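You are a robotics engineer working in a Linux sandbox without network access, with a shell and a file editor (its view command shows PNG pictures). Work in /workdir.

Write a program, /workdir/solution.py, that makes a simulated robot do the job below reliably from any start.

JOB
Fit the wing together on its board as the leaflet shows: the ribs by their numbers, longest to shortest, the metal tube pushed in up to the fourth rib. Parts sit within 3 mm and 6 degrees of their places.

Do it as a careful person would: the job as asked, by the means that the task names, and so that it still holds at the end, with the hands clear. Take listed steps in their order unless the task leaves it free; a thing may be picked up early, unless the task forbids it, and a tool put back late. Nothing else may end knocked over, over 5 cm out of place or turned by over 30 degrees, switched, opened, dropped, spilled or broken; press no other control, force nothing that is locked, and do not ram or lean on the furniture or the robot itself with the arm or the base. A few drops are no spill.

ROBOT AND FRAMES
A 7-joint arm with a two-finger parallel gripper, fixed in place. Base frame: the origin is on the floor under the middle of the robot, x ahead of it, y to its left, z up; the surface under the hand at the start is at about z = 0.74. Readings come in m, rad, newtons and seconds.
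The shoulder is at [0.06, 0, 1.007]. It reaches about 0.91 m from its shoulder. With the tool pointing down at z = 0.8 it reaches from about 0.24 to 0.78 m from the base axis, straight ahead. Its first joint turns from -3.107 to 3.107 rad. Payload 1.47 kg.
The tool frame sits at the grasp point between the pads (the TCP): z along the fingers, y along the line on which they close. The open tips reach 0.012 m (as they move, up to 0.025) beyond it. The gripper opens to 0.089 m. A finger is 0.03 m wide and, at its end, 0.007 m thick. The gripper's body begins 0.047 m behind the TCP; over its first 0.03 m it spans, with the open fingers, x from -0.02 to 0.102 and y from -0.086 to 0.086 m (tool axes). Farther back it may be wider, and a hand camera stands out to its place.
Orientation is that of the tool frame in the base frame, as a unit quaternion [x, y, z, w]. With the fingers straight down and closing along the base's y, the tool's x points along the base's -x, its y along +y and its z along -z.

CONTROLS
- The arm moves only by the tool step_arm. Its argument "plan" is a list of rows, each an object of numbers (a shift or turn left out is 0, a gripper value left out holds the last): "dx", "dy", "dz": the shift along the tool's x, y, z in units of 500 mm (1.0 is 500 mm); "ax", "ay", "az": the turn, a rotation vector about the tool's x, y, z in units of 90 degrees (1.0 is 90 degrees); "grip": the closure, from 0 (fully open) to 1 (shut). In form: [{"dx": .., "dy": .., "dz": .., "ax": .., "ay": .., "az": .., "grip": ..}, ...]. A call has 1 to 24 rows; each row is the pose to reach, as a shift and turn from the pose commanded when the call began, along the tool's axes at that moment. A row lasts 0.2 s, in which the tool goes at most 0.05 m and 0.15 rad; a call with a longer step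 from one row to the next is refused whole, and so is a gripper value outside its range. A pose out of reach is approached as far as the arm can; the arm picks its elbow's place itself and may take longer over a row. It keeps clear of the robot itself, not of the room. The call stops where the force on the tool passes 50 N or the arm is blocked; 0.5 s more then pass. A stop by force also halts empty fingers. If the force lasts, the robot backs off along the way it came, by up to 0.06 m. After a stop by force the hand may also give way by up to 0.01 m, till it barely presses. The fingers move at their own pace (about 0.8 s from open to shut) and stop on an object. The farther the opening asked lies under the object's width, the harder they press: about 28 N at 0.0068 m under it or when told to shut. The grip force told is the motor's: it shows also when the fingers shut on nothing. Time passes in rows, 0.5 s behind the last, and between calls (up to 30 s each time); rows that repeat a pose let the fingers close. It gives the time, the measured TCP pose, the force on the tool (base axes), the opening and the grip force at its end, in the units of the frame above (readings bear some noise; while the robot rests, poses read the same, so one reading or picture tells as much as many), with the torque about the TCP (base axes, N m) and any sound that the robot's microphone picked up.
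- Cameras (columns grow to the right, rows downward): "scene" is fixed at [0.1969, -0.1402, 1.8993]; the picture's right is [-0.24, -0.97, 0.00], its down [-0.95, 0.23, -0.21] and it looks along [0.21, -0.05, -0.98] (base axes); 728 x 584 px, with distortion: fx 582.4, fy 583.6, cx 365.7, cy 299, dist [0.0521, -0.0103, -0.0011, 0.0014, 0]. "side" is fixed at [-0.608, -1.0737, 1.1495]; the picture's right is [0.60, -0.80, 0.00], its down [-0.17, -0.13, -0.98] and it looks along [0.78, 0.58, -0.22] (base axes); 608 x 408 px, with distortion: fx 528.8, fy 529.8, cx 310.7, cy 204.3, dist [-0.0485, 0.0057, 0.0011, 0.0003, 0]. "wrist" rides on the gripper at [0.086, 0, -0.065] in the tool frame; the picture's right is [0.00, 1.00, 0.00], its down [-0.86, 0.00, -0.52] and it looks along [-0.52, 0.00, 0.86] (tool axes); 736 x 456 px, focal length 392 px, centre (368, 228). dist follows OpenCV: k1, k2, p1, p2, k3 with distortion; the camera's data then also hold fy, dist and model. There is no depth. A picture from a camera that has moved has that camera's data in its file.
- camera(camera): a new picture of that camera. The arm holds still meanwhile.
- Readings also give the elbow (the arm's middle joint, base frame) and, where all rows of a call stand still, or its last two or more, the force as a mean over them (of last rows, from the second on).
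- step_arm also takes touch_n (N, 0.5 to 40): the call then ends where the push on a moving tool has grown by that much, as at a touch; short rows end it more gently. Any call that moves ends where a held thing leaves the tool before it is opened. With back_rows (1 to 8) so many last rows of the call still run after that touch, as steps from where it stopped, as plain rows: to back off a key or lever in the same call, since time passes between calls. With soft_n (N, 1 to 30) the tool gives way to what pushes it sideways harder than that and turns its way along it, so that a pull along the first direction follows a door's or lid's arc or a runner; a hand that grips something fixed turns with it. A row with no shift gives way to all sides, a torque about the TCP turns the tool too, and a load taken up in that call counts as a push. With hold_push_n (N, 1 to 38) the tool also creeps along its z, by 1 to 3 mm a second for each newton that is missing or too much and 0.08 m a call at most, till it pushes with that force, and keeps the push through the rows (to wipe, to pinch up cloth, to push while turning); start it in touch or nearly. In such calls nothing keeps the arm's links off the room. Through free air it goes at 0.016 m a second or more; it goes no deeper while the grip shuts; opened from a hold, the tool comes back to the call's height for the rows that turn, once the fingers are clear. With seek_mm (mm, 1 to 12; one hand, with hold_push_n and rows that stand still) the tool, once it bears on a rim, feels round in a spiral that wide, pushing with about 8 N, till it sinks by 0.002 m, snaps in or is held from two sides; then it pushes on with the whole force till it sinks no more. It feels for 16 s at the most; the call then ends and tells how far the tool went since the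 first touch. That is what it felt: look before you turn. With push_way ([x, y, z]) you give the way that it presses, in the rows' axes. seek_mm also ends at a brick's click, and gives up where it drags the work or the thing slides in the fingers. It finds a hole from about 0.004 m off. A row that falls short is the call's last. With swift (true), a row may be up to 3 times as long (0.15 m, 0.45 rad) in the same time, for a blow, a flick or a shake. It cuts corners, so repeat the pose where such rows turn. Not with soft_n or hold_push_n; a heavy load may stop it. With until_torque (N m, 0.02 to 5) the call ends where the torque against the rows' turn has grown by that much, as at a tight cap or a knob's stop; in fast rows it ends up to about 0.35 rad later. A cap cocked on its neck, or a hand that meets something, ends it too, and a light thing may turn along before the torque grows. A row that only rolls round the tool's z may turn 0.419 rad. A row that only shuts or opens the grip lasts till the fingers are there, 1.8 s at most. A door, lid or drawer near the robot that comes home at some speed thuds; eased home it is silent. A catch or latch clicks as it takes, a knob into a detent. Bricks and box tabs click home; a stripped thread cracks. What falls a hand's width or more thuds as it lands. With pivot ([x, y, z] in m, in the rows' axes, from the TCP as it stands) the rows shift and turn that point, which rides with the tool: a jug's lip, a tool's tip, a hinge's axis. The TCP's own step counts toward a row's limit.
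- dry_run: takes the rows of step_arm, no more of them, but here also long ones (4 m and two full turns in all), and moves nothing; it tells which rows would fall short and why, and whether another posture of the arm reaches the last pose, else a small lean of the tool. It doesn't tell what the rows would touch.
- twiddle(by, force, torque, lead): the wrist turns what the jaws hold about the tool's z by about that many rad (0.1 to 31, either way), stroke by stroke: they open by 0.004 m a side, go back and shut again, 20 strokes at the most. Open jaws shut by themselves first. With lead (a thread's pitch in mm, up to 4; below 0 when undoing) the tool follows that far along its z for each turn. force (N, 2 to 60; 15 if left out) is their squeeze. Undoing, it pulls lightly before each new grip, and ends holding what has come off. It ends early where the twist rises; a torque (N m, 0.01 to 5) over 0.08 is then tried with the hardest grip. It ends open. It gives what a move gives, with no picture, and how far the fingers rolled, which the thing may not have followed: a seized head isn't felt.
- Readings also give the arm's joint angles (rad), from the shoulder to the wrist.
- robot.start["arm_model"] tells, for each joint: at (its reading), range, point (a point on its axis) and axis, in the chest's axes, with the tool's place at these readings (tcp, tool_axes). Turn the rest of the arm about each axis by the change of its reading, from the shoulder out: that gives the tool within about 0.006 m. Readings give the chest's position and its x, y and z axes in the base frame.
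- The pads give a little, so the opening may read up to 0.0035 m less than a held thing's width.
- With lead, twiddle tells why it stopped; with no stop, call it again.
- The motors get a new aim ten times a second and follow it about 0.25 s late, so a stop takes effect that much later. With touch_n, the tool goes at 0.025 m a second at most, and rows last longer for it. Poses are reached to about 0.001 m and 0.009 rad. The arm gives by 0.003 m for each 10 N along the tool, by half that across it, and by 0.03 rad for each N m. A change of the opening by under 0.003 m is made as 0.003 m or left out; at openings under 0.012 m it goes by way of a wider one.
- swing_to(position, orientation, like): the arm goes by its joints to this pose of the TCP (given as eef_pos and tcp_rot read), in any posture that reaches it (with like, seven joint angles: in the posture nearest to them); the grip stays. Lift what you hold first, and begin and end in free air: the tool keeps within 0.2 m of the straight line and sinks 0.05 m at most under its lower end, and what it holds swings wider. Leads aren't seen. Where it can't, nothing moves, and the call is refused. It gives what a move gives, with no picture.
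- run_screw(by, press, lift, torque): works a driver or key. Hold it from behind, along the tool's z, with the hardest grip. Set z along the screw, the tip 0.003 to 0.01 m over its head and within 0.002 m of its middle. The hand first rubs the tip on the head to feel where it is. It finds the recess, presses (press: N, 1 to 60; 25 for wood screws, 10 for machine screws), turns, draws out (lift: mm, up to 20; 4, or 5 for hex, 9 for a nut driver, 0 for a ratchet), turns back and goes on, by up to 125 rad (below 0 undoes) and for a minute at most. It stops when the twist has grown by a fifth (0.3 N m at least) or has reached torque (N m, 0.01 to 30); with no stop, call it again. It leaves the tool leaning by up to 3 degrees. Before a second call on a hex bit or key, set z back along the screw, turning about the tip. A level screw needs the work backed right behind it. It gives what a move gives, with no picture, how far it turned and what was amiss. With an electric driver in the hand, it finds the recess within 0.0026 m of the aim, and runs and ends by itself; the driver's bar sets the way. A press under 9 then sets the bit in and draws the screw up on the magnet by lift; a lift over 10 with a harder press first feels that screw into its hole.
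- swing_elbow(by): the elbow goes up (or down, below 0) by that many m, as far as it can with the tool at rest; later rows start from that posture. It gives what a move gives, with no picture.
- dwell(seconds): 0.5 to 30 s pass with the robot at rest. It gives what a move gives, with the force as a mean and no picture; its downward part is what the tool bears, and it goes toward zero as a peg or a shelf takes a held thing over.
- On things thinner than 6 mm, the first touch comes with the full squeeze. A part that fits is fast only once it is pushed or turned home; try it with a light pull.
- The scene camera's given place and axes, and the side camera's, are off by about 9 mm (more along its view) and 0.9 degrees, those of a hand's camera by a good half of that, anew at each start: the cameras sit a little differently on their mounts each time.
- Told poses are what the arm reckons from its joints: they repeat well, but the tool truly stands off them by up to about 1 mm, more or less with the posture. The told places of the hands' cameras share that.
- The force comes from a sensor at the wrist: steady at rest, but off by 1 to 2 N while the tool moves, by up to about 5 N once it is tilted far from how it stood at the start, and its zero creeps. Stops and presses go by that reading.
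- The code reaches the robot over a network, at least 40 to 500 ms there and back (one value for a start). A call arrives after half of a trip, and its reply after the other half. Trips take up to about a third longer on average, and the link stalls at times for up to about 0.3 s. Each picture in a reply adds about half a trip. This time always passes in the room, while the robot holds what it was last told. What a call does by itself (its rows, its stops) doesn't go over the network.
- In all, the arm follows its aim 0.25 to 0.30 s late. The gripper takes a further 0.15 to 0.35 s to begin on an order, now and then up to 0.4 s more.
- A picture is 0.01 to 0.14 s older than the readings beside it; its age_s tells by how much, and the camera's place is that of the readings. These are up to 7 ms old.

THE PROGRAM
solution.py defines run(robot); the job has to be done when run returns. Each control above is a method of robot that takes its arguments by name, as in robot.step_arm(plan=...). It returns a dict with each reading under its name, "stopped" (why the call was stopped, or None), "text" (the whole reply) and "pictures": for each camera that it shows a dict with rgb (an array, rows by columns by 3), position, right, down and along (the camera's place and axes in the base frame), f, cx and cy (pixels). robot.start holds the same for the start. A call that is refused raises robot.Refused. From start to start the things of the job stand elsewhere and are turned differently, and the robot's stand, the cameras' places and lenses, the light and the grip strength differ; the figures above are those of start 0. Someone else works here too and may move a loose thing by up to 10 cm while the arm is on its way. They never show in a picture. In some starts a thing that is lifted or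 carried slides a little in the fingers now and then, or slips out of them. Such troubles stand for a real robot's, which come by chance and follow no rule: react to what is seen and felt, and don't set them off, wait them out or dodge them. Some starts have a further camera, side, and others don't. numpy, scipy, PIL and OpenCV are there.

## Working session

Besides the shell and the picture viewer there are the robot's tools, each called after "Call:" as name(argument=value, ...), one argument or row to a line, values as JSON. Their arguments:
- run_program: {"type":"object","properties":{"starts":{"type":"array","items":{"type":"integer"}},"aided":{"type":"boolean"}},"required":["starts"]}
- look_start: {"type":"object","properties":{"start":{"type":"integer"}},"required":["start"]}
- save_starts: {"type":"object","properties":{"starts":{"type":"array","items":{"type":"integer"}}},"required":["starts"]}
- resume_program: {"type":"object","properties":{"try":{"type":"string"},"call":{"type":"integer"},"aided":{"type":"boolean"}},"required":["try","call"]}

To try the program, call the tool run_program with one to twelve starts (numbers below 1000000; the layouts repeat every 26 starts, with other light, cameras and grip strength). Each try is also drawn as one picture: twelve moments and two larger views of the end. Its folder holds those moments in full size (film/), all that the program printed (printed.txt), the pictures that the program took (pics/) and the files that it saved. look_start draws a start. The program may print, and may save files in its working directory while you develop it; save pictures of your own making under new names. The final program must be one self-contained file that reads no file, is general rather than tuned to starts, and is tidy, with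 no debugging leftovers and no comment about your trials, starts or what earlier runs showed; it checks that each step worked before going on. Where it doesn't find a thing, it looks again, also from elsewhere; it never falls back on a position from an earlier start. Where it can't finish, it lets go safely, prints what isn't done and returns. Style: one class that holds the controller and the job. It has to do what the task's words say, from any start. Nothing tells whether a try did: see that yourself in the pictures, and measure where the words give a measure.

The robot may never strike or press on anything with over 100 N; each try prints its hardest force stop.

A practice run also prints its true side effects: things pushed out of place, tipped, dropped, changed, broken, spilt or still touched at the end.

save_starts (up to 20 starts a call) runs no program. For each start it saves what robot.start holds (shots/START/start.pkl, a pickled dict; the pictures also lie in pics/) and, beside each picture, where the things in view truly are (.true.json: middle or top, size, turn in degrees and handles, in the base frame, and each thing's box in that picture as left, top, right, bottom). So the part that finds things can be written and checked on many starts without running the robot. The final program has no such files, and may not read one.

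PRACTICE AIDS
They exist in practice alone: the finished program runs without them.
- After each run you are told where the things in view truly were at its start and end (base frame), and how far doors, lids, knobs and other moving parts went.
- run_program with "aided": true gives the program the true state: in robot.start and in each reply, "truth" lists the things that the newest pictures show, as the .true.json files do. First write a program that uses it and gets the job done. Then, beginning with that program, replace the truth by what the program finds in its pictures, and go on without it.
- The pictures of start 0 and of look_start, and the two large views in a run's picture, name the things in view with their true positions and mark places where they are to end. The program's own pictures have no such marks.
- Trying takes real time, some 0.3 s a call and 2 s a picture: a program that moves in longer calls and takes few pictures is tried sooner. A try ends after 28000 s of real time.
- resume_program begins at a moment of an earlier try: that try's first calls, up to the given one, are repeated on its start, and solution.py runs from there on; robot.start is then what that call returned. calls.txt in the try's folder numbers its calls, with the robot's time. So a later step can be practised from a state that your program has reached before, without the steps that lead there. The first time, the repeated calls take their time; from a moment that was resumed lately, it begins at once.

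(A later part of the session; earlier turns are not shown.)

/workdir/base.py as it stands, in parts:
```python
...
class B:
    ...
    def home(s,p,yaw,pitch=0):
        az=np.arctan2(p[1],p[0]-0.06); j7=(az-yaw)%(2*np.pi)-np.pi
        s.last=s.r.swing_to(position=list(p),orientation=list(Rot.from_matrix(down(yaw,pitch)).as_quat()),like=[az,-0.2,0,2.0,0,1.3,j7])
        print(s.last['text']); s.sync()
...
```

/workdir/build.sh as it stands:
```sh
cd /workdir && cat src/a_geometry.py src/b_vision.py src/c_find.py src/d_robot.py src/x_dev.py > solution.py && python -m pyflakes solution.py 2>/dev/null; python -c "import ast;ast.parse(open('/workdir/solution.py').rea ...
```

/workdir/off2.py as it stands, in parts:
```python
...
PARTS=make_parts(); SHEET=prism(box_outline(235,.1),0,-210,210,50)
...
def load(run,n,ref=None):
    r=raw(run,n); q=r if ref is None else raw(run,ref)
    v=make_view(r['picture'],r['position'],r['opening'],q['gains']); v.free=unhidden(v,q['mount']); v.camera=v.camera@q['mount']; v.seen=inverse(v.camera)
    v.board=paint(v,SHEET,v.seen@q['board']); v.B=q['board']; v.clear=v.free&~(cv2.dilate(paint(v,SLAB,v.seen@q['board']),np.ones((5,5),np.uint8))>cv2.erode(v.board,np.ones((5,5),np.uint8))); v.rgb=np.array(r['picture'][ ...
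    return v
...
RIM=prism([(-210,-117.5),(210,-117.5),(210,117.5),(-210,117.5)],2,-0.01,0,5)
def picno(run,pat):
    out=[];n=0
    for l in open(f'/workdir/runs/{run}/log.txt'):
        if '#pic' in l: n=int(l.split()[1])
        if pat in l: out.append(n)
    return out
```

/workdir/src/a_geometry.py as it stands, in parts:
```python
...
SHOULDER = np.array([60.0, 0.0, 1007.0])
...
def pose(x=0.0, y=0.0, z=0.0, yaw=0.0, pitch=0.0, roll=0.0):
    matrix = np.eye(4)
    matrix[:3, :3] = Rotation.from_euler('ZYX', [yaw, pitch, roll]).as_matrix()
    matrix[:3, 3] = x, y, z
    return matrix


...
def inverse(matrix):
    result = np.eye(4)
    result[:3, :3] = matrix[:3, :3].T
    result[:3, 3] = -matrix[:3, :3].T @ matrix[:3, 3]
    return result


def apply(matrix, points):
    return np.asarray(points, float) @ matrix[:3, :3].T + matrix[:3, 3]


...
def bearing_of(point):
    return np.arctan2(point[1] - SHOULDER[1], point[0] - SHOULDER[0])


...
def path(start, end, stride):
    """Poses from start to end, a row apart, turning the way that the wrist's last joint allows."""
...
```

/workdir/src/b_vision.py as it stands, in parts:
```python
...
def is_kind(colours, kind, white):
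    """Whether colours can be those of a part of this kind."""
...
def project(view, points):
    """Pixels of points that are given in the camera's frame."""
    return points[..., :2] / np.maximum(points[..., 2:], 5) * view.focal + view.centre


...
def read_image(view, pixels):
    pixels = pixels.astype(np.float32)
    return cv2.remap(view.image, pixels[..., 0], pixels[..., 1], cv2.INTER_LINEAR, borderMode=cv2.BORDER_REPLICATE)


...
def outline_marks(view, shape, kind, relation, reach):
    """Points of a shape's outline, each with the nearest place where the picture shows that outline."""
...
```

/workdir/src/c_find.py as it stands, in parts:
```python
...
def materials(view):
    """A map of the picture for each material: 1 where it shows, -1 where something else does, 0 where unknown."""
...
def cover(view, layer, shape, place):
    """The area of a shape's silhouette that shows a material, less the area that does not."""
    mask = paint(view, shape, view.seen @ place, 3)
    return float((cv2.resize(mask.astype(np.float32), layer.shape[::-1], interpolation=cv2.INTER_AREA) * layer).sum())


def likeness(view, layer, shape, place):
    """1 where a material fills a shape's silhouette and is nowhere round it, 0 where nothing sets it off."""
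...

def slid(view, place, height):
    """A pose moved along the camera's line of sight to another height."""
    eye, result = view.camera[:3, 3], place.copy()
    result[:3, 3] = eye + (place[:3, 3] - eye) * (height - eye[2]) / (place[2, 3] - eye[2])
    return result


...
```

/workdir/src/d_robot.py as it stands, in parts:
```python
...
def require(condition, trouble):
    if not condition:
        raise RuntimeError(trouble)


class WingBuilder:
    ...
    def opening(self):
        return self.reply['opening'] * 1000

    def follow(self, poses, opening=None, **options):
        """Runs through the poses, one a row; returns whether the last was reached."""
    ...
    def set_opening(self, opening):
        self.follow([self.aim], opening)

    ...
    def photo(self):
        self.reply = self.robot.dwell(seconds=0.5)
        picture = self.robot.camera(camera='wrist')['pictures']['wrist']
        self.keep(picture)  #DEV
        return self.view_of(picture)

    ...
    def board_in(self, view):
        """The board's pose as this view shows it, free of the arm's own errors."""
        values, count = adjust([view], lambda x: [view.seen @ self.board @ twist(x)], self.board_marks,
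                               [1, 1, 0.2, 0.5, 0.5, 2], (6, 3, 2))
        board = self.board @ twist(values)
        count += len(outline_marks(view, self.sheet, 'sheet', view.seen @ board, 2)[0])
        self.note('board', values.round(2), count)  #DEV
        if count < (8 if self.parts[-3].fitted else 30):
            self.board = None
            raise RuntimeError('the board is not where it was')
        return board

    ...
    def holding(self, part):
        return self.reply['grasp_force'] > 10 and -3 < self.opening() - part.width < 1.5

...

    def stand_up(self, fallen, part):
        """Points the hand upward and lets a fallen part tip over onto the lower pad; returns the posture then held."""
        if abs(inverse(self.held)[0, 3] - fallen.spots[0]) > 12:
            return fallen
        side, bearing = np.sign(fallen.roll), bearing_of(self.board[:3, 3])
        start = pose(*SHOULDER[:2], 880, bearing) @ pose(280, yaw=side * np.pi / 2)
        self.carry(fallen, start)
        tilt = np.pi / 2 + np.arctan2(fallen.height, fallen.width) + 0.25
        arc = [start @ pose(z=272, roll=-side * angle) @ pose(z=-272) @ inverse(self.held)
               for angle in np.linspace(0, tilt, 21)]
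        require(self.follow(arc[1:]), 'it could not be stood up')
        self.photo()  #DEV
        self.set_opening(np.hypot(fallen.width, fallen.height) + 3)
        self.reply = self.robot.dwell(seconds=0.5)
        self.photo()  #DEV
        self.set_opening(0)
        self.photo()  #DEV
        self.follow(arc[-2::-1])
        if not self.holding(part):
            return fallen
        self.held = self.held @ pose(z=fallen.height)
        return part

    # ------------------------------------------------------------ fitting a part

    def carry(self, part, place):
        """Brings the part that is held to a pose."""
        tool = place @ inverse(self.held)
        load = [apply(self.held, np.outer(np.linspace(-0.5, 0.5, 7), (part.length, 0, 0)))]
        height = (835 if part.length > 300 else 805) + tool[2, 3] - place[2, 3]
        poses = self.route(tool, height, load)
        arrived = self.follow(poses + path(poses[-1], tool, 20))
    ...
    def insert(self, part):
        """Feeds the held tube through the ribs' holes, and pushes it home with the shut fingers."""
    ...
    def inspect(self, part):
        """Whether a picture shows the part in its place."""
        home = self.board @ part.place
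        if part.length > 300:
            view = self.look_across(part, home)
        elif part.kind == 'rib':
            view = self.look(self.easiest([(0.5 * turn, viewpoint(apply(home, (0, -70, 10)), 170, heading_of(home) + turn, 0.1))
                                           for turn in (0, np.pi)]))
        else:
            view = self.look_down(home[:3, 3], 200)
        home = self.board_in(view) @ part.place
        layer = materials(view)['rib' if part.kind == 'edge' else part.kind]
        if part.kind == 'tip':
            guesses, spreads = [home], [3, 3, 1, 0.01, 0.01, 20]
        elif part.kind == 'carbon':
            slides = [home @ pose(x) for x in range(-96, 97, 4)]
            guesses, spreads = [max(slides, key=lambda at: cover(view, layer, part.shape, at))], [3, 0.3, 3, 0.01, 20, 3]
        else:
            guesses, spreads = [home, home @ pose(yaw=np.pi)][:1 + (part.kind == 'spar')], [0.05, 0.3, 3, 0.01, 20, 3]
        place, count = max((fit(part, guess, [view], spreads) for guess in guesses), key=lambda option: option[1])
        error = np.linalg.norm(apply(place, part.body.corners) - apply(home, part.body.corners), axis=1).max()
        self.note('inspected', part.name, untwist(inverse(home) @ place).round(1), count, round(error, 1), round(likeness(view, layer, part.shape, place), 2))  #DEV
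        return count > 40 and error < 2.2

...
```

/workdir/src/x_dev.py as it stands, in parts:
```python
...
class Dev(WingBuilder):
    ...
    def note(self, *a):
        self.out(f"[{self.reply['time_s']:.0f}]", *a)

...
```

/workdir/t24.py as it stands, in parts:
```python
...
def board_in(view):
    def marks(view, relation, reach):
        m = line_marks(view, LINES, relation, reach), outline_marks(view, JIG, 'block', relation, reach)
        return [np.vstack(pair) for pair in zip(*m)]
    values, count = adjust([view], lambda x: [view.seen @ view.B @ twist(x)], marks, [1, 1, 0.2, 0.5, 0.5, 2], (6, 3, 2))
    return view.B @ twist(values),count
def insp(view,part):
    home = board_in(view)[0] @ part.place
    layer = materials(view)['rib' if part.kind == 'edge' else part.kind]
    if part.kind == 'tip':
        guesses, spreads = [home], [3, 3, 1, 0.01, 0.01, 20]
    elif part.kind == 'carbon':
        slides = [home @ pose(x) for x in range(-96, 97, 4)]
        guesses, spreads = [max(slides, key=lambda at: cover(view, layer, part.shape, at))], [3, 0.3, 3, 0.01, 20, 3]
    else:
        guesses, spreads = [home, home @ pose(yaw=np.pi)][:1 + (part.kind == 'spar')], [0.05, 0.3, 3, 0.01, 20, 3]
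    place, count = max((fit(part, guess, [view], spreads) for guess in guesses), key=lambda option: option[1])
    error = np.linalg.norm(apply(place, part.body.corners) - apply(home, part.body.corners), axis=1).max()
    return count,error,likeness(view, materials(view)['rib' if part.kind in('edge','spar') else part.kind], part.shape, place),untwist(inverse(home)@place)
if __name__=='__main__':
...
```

View /workdir/v/a.png

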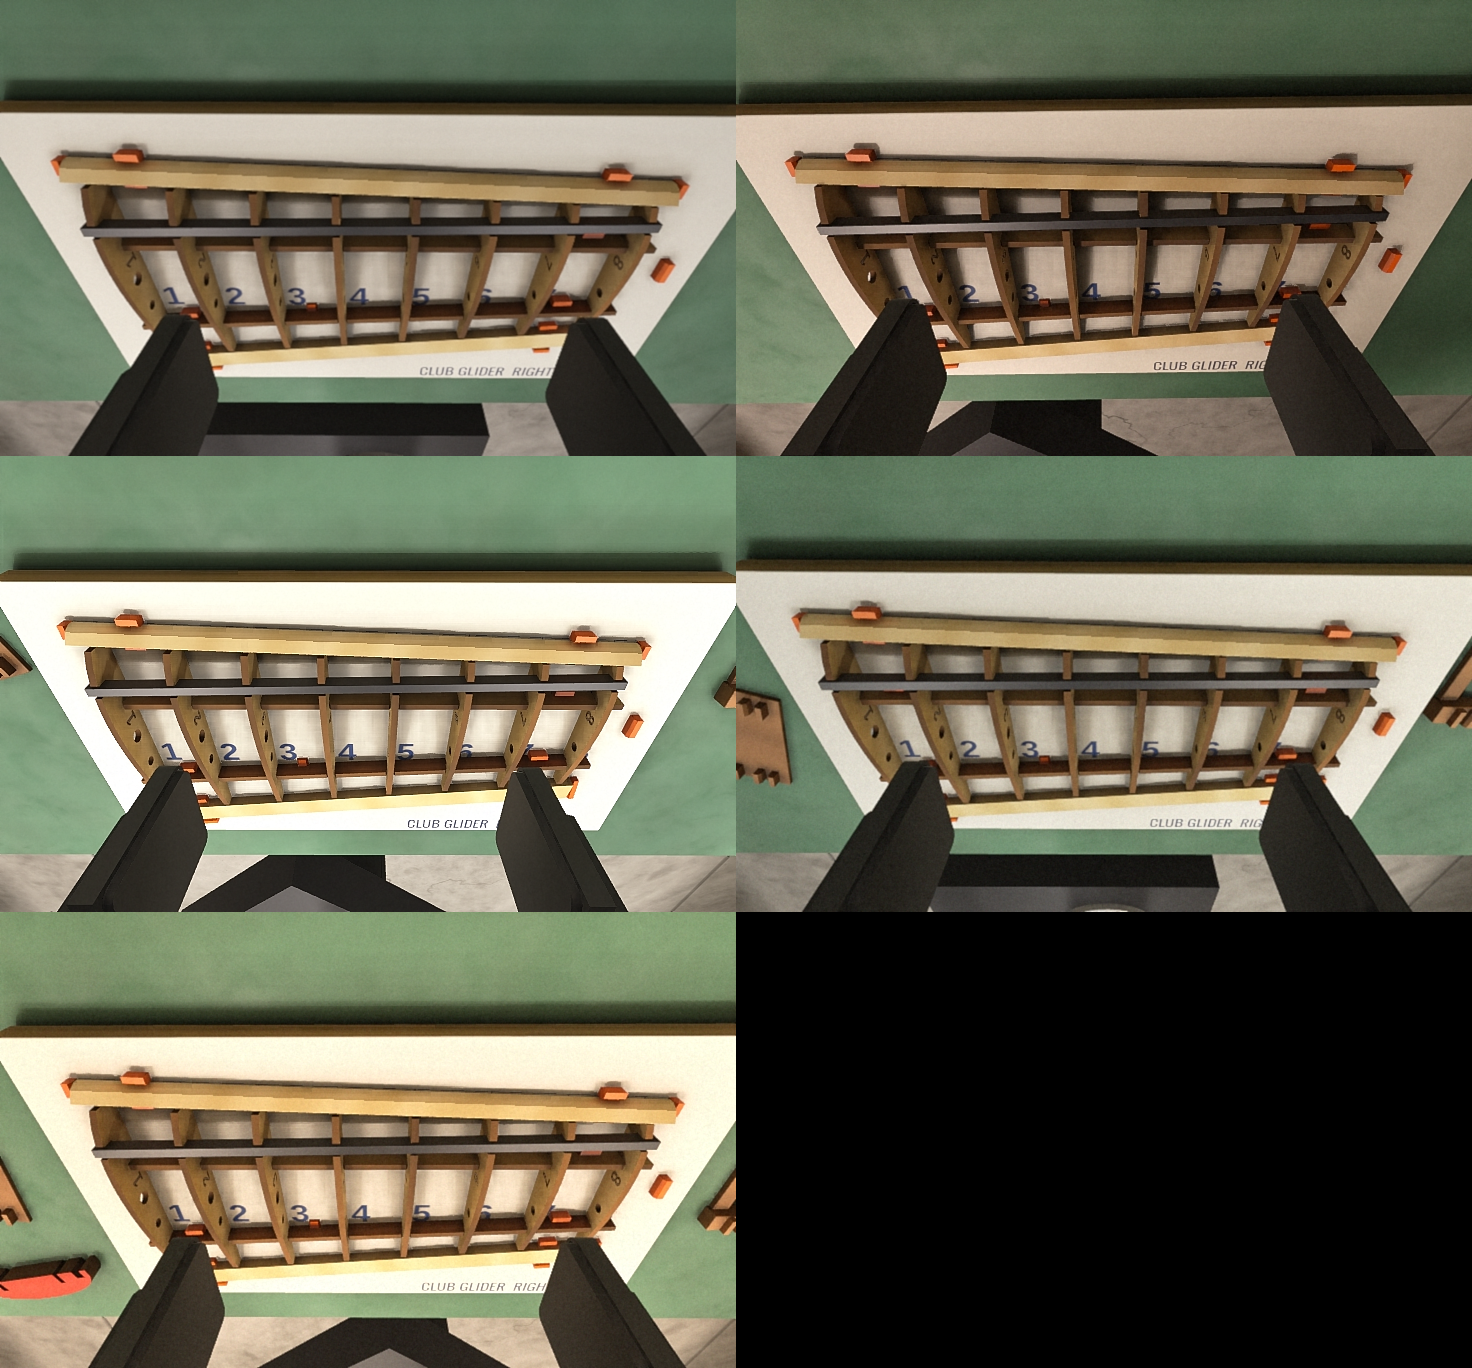

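```bash
cd /workdir; python - <<'E'
from off2 import *
from t24 import board_in
part=[p for p in PARTS if p.kind=='carbon'][0]
for run,n in (('012_start1',63),('012_start13',59),('012_start4',59),('012_start6',62),('012_start9',65)):
    v=load(run,n); b,c=board_in(v); home=b@part.place
    xs=np.array([-170,-166,-164,-162,-160,-158,-156,-154,154,156,158,160,162,164,166,170.])
    col=read_image(v,project(v,apply(v.seen@home,[(x,0,9) for x in xs]))[None])[0]
    print(run,c,round(v.white),(col[:,1]/v.white).round(2))
    dark=is_kind(cv2.blur(v.image,(2,2)),'carbon',v.white).astype(np.float32)
    sc=[cover(v,dark,part.shape,home@pose(x)) for x in range(-24,25,4)]
    print(np.round(sc))
E
```

```text
012_start1 158 192 [1.14 1.12 1.13 1.11 0.84 0.54 0.56 0.56 0.45 0.44 0.43 0.96 1.02 1.03 1.05 1.06]
[3986. 4003. 4119. 4134. 4208. 4274. 4362. 4277. 4241. 4244. 4244. 4240. 4255.]
012_start13 130 175 [1.18 1.16 1.19 1.17 1.15 0.68 0.68 0.71 0.18 0.19 0.18 0.15 0.81 0.82 0.85 0.88]
[3312. 3382. 3399. 3495. 3503. 3606. 3615. 3665. 3614. 3648. 3603. 3635. 3596.]
012_start4 167 250 [1.02 1.02 1.02 1.02 0.86 0.55 0.56 0.57 0.52 0.51 0.51 0.88 0.97 1.01 1.02 1.01]
[3178. 3093. 3150. 3200. 3286. 3349. 3284. 3305. 3313. 3344. 3227. 3237. 3261.]
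012_start6 132 217 [0.99 0.98 0.95 0.99 0.45 0.47 0.46 0.5  0.49 0.52 0.53 1.   1.   1.   1.03 1.05]
[4506. 4545. 4532. 4622. 4719. 4783. 4821. 4690. 4644. 4589. 4467. 4444. 4401.]
012_start9 153 250 [0.99 0.99 0.99 0.98 0.99 0.53 0.51 0.55 0.49 0.49 0.48 0.51 0.98 0.97 0.99 1.01]
[3167. 3213. 3229. 3306. 3356. 3454. 3465. 3484. 3417. 3371. 3383. 3368. 3386.]
```

```bash
cd /workdir; grep -H "TROUBLE" runs/01[1-6]*/log.txt | cut -c1-150; grep -H "in hand" runs/012*/log.txt | awk -F'[][]' '{split($4,a," "); if (a[1]>1.2||a[1]<-1.2||a[2]>1||a[2]<-1) print}' | head -20; cat runs/012_start5/printed.txt | head -30; ls runs/012_start5
```

```text
runs/011_start0/log.txt:[513] TROUBLE carbon spar the board is not where it was
runs/011_start0/log.txt:[585] TROUBLE carbon spar it is nowhere to be seen
runs/011_start0/log.txt:[654] TROUBLE carbon spar it is nowhere to be seen
runs/011_start0/log.txt:[724] TROUBLE carbon spar it is nowhere to be seen
runs/011_start11/log.txt:[514] TROUBLE carbon spar it is no longer where it was seen
runs/011_start11/log.txt:[546] TROUBLE carbon spar the board is not where it was
runs/011_start11/log.txt:[610] TROUBLE carbon spar it is nowhere to be seen
runs/011_start11/log.txt:[676] TROUBLE carbon spar it is nowhere to be seen
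runs/012_start1/log.txt:[243] TROUBLE trailing edge it does not sit in its place
runs/012_start10/log.txt:[212] TROUBLE leading edge it does not sit in its place
runs/012_start10/log.txt:[267] TROUBLE leading edge it does not sit in its place
runs/012_start10/log.txt:[320] TROUBLE leading edge it does not sit in its place
runs/012_start12/log.txt:[250] TROUBLE trailing edge it does not sit in its place
runs/012_start12/log.txt:[283] TROUBLE trailing edge it does not sit in its place
runs/012_start12/log.txt:[316] TROUBLE trailing edge it does not sit in its place
runs/012_start2/log.txt:[315] TROUBLE trailing edge it is nowhere to be seen
runs/012_start2/log.txt:[395] TROUBLE trailing edge it is nowhere to be seen
runs/012_start2/log.txt:[468] TROUBLE trailing edge it is nowhere to be seen
runs/012_start3/log.txt:[540] TROUBLE carbon spar it is nowhere to be seen
runs/012_start3/log.txt:[613] TROUBLE carbon spar it is nowhere to be seen
runs/012_start3/log.txt:[687] TROUBLE carbon spar it is nowhere to be seen
runs/012_start5/log.txt:[80] TROUBLE main spar it slipped out of the fingers
runs/012_start5/log.txt:[125] TROUBLE main spar the fingers did not get round it
runs/012_start5/log.txt:[227] TROUBLE main spar it is nowhere to be seen
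runs/012_start6/log.txt:[76] TROUBLE main spar it slipped out of the fingers
runs/012_start7/log.txt:[70] TROUBLE main spar the fingers did not get round it
runs/012_start7/log.txt:[262] TROUBLE trailing edge it is nowhere to be seen
runs/012_start7/log.txt:[323] TROUBLE trailing edge it is nowhere to be seen
runs/012_start8/log.txt:[232] TROUBLE trailing edge it does not sit in its place
runs/012_start8/log.txt:[266] TROUBLE trailing edge it does not sit in its place
runs/012_start8/log.txt:[414] TROUBLE rib 3 it does not sit in its place
runs/012_start9/log.txt:[252] TROUBLE trailing edge it does not sit in its place
runs/012_start9/log.txt:[287] TROUBLE trailing edge it does not sit in its place
runs/012_start9/log.txt:[703] TROUBLE tip block the board is not where it was
runs/014_start5/log.txt:[171] TROUBLE main spar the fingers did not get round it
runs/014_start5/log.txt:[358] TROUBLE main spar it is nowhere to be seen
runs/014_start5/log.txt:[451] TROUBLE main spar the fingers did not get round it
runs/014_start5/log.txt:[616] TROUBLE main spar it still lies on its side
runs/014_start5/log.txt:[868] TROUBLE main spar it is nowhere to be seen
runs/015_start5/log.txt:[130] TROUBLE main spar it still lies on its side
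runs/015_start5/log.txt:[336] TROUBLE main spar it slipped out of the fingers
runs/015_start5/log.txt:[470] TROUBLE rear spar it slipped out of the fingers
runs/012_start8/log.txt:[347] in hand [ 1.6   0.07  0.   -0.   -0.    1.09] 75
main spar: it slipped out of the fingers
main spar: the fingers did not get round it
main spar: it is nowhere to be seen
Stopped: dev limit.
Not done: main spar, rear spar, leading edge, trailing edge, rib 1, rib 2, rib 3, rib 4, rib 5, rib 6, rib 7, rib 8, carbon spar, tip block, tube
calls.txt
film
film.png
log.txt
p1.pkl
p10.pkl
p11.pkl
p12.pkl
p13.pkl
p14.pkl
p15.pkl
p16.pkl
p17.pkl
p18.pkl
p19.pkl
p2.pkl
p20.pkl
p21.pkl
p22.pkl
p23.pkl
p24.pkl
p25.pkl
p26.pkl
p3.pkl
p4.pkl
p5.pkl
p6.pkl
p7.pkl
p8.pkl
p9.pkl
pics
printed.txt
solution.py
```

```bash
cd /workdir; python - <<'E'
import re
p='src/d_robot.py'; s=open(p).read()
a=s.index("    def stand_up(self"); b=s.index("    # ------------------------------------------------------------ fitting a part")
s=s[:a]+'''    def stand_up(self, fallen, part):
        """Points the hand upward and lets a fallen part tip over onto the lower pad; returns the posture then held."""
        if abs(inverse(self.held)[0, 3] - fallen.spots[0]) > 12:
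            return fallen
        side, bearing = np.sign(fallen.roll), bearing_of(self.board[:3, 3])
        start = pose(*SHOULDER[:2], 880, bearing) @ pose(280, yaw=side * np.pi / 2)
        self.carry(fallen, start)

        def tilt(degrees):
            return self.follow([start @ pose(z=272, roll=-side * angle) @ pose(z=-272) @ inverse(self.held)
                                for angle in np.radians(degrees)])

        require(tilt(np.arange(6, 97, 6)), 'it could not be stood up')
        balance = 90 + np.degrees(np.arctan2(fallen.height, fallen.width))
        for peak in (balance + 3, balance + 6):
            self.set_opening(np.hypot(fallen.width, fallen.height) + 3)
            tilt(96 + (peak - 96) * np.array([0.3, 0.6, 0.85, 1, 1, 1, 0.7, 0.3, 0]))
            self.set_opening(0)
            self.photo()  #DEV
            self.note('tipped', round(peak), round(self.opening(), 1))  #DEV
            if not self.holding(fallen):
                break
        tilt(np.arange(90, -1, -6))
        if not self.holding(part):
            return fallen
        self.held = self.held @ pose(z=fallen.height)
        return part

'''+s[b:]
s=s.replace('''        layer = materials(view)['rib' if part.kind == 'edge' else part.kind]
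        if part.kind == 'tip':''','''        if part.kind == 'tip':''')
s=s.replace('''            slides = [home @ pose(x) for x in range(-96, 97, 4)]
            guesses, spreads = [max(slides, key=lambda at: cover(view, layer, part.shape, at))], [3, 0.3, 3, 0.01, 20, 3]
''','''            guesses, spreads = [home], [3, 0.3, 3, 0.01, 20, 3]
''')
s=s.replace(''', round(error, 1), round(likeness(view, layer, part.shape, place), 2))  #DEV
        return count > 40 and error < 2.2''',''', round(error, 1))  #DEV
        return count > 40 and error < 2.2 and (part.kind != 'carbon' or ends_show(view, part, place))''')
open(p,'w').write(s)
p='src/c_find.py'; s=open(p).read()
s=s.replace('''def slid(view''','''def ends_show(view, part, place):
    """Whether both ends of a dark strip stand out against the paper."""
    points = [(side * (part.length / 2 + step), 0, part.height) for step in (-3, 3) for side in (-1, 1)]
    level = read_image(view, project(view, apply(view.seen @ place, points))[None])[0, :, 1]
    return (level[2:] > 1.25 * level[:2]).all()


def slid(view''')
open(p,'w').write(s)
p='t24.py'; s=open(p).read()
s=s.replace('''        slides = [home @ pose(x) for x in range(-96, 97, 4)]
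        guesses, spreads = [max(slides, key=lambda at: cover(view, layer, part.shape, at))], [3, 0.3, 3, 0.01, 20, 3]
''','''        guesses, spreads = [home], [3, 0.3, 3, 0.01, 20, 3]
''').replace("    return count,error","    if part.kind=='carbon': print('ends',ends_show(view,part,place),count,error)\n    return count,error")
open(p,'w').write(s)
E
sh build.sh; python t24.py 012_start1 012_start13 012_start4 012_start6 012_start9
python - <<'E'
import os,sys
os.chdir('/workdir'); sys.path.insert(0,'.')
from off2 import *
from t24 import board_in
# board_in counts for every sight / inspect picture
import re
for run in ('012_start1','012_start13','012_start4','012_start6','012_start9'):
    out=[]
    for n in picno(run,'] board '):
        v=load(run,n); b,c=board_in(v); c2=len(outline_marks(v,RIM,'sheet',v.seen@b,2)[0]); out.append(f'{c}+{c2}')
    print(run,' '.join(out))
E
```

```text
ends True 91 0.7209949092217686
ends True 77 1.054366936432392
012_start4 33 rib 1 160 1.8 0.73 [-0.  -0.2  1.2  0.  -7.8 -2.8]
ends True 85 0.5286404263576417
012_start4 64 tip block 169 1.9 0.98 [ 0.4 -0.6  0.2  0.  -0.  23.2]
012_start6 39 rib 2 138 1.8 0.65 [-0.  -0.2  1.2  0.  -7.5 -2.3]
ends True 107 1.8675823100659883
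012_start6 62 carbon spar 107 1.9 0.48 [-1.7 -0.1 -0.2 -0.  -3.8 -0.3]
012_start9 30 trailing edge 198 8.1 0.71 [ -0.    0.5   2.6   0.   31.  -10.7]
ends True 76 1.2232142235952168
main spar 5 count [291. 303.] err [0.4 0.6] like [0.89 0.89]
rear spar 5 count [271. 276.] err [0.6 1. ] like [0.84 0.85]
leading edge 5 count [255. 258.] err [0.8 1. ] like [0.89 0.91]
trailing edge 8 count [198. 229.] err [0.8 8.1] like [0.71 0.79]
rib 1 5 count [106. 147.] err [0.7 1.8] like [0.43 0.7 ]
rib 2 5 count [ 90. 129.] err [0.8 1.8] like [0.36 0.64]
rib 3 5 count [ 89. 129.] err [0.9 1. ] like [0.39 0.64]
rib 4 5 count [ 78. 132.] err [1.3 1.5] like [0.4  0.65]
rib 5 5 count [100. 122.] err [0.9 1.2] like [0.54 0.63]
rib 6 5 count [ 93. 112.] err [0.5 0.7] like [0.54 0.64]
rib 7 5 count [ 79. 105.] err [0.4 1.6] like [0.49 0.62]
rib 8 5 count [ 77. 108.] err [0.5 1.3] like [0.45 0.61]
carbon spar 5 count [76. 85.] err [1.1 1.9] like [0.47 0.48]
tip block 4 count [121. 151.] err [0.9 1.9] like [0.96 0.97]
012_start1 318+48 959+177 215+52 807+102 124+23 439+190 91+20 409+102 64+21 399+102 133+35 262+66 146+28 240+57 158+22 292+41 133+4 306+54 127+0 275+69 173+16 225+79 143+32 205+70 94+33 168+58 13+47 158+189 45+44 155+83
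012_start13 367+55 811+173 311+58 717+101 134+40 399+189 112+38 371+99 113+51 264+65 127+67 246+56 155+19 258+42 150+0 247+56 149+48 227+67 153+57 189+77 90+48 179+67 58+57 118+57 77+60 130+187 29+38 124+76
012_start4 432+64 967+189 324+64 940+112 217+22 445+205 104+25 461+112 184+62 313+76 181+76 309+68 184+66 384+55 203+56 332+68 230+56 273+74 228+66 251+67 155+76 219+74 90+67 154+60 31+55 167+207 83+56 162+81
012_start6 377+57 940+181 319+61 846+106 152+23 400+189 140+22 400+107 154+58 284+71 145+66 276+61 169+63 335+47 144+53 320+59 171+51 269+71 184+60 231+81 134+68 203+72 91+63 148+54 26+52 132+196 74+52 151+85
012_start9 367+50 981+186 288+56 878+107 136+25 382+195 132+22 419+106 132+22 396+106 131+22 421+106 152+35 280+71 158+36 261+63 219+91 331+48 159+7 328+59 199+0 288+71 217+0 238+82 134+22 208+74 91+36 155+62 8+49 153+198 62+21
```

```bash
cd /workdir; sed -i 's/if count < (8 if self.parts\[-3\].fitted else 30):/if count < 25:/' src/d_robot.py; sh build.sh
```

```text
(no output)
```

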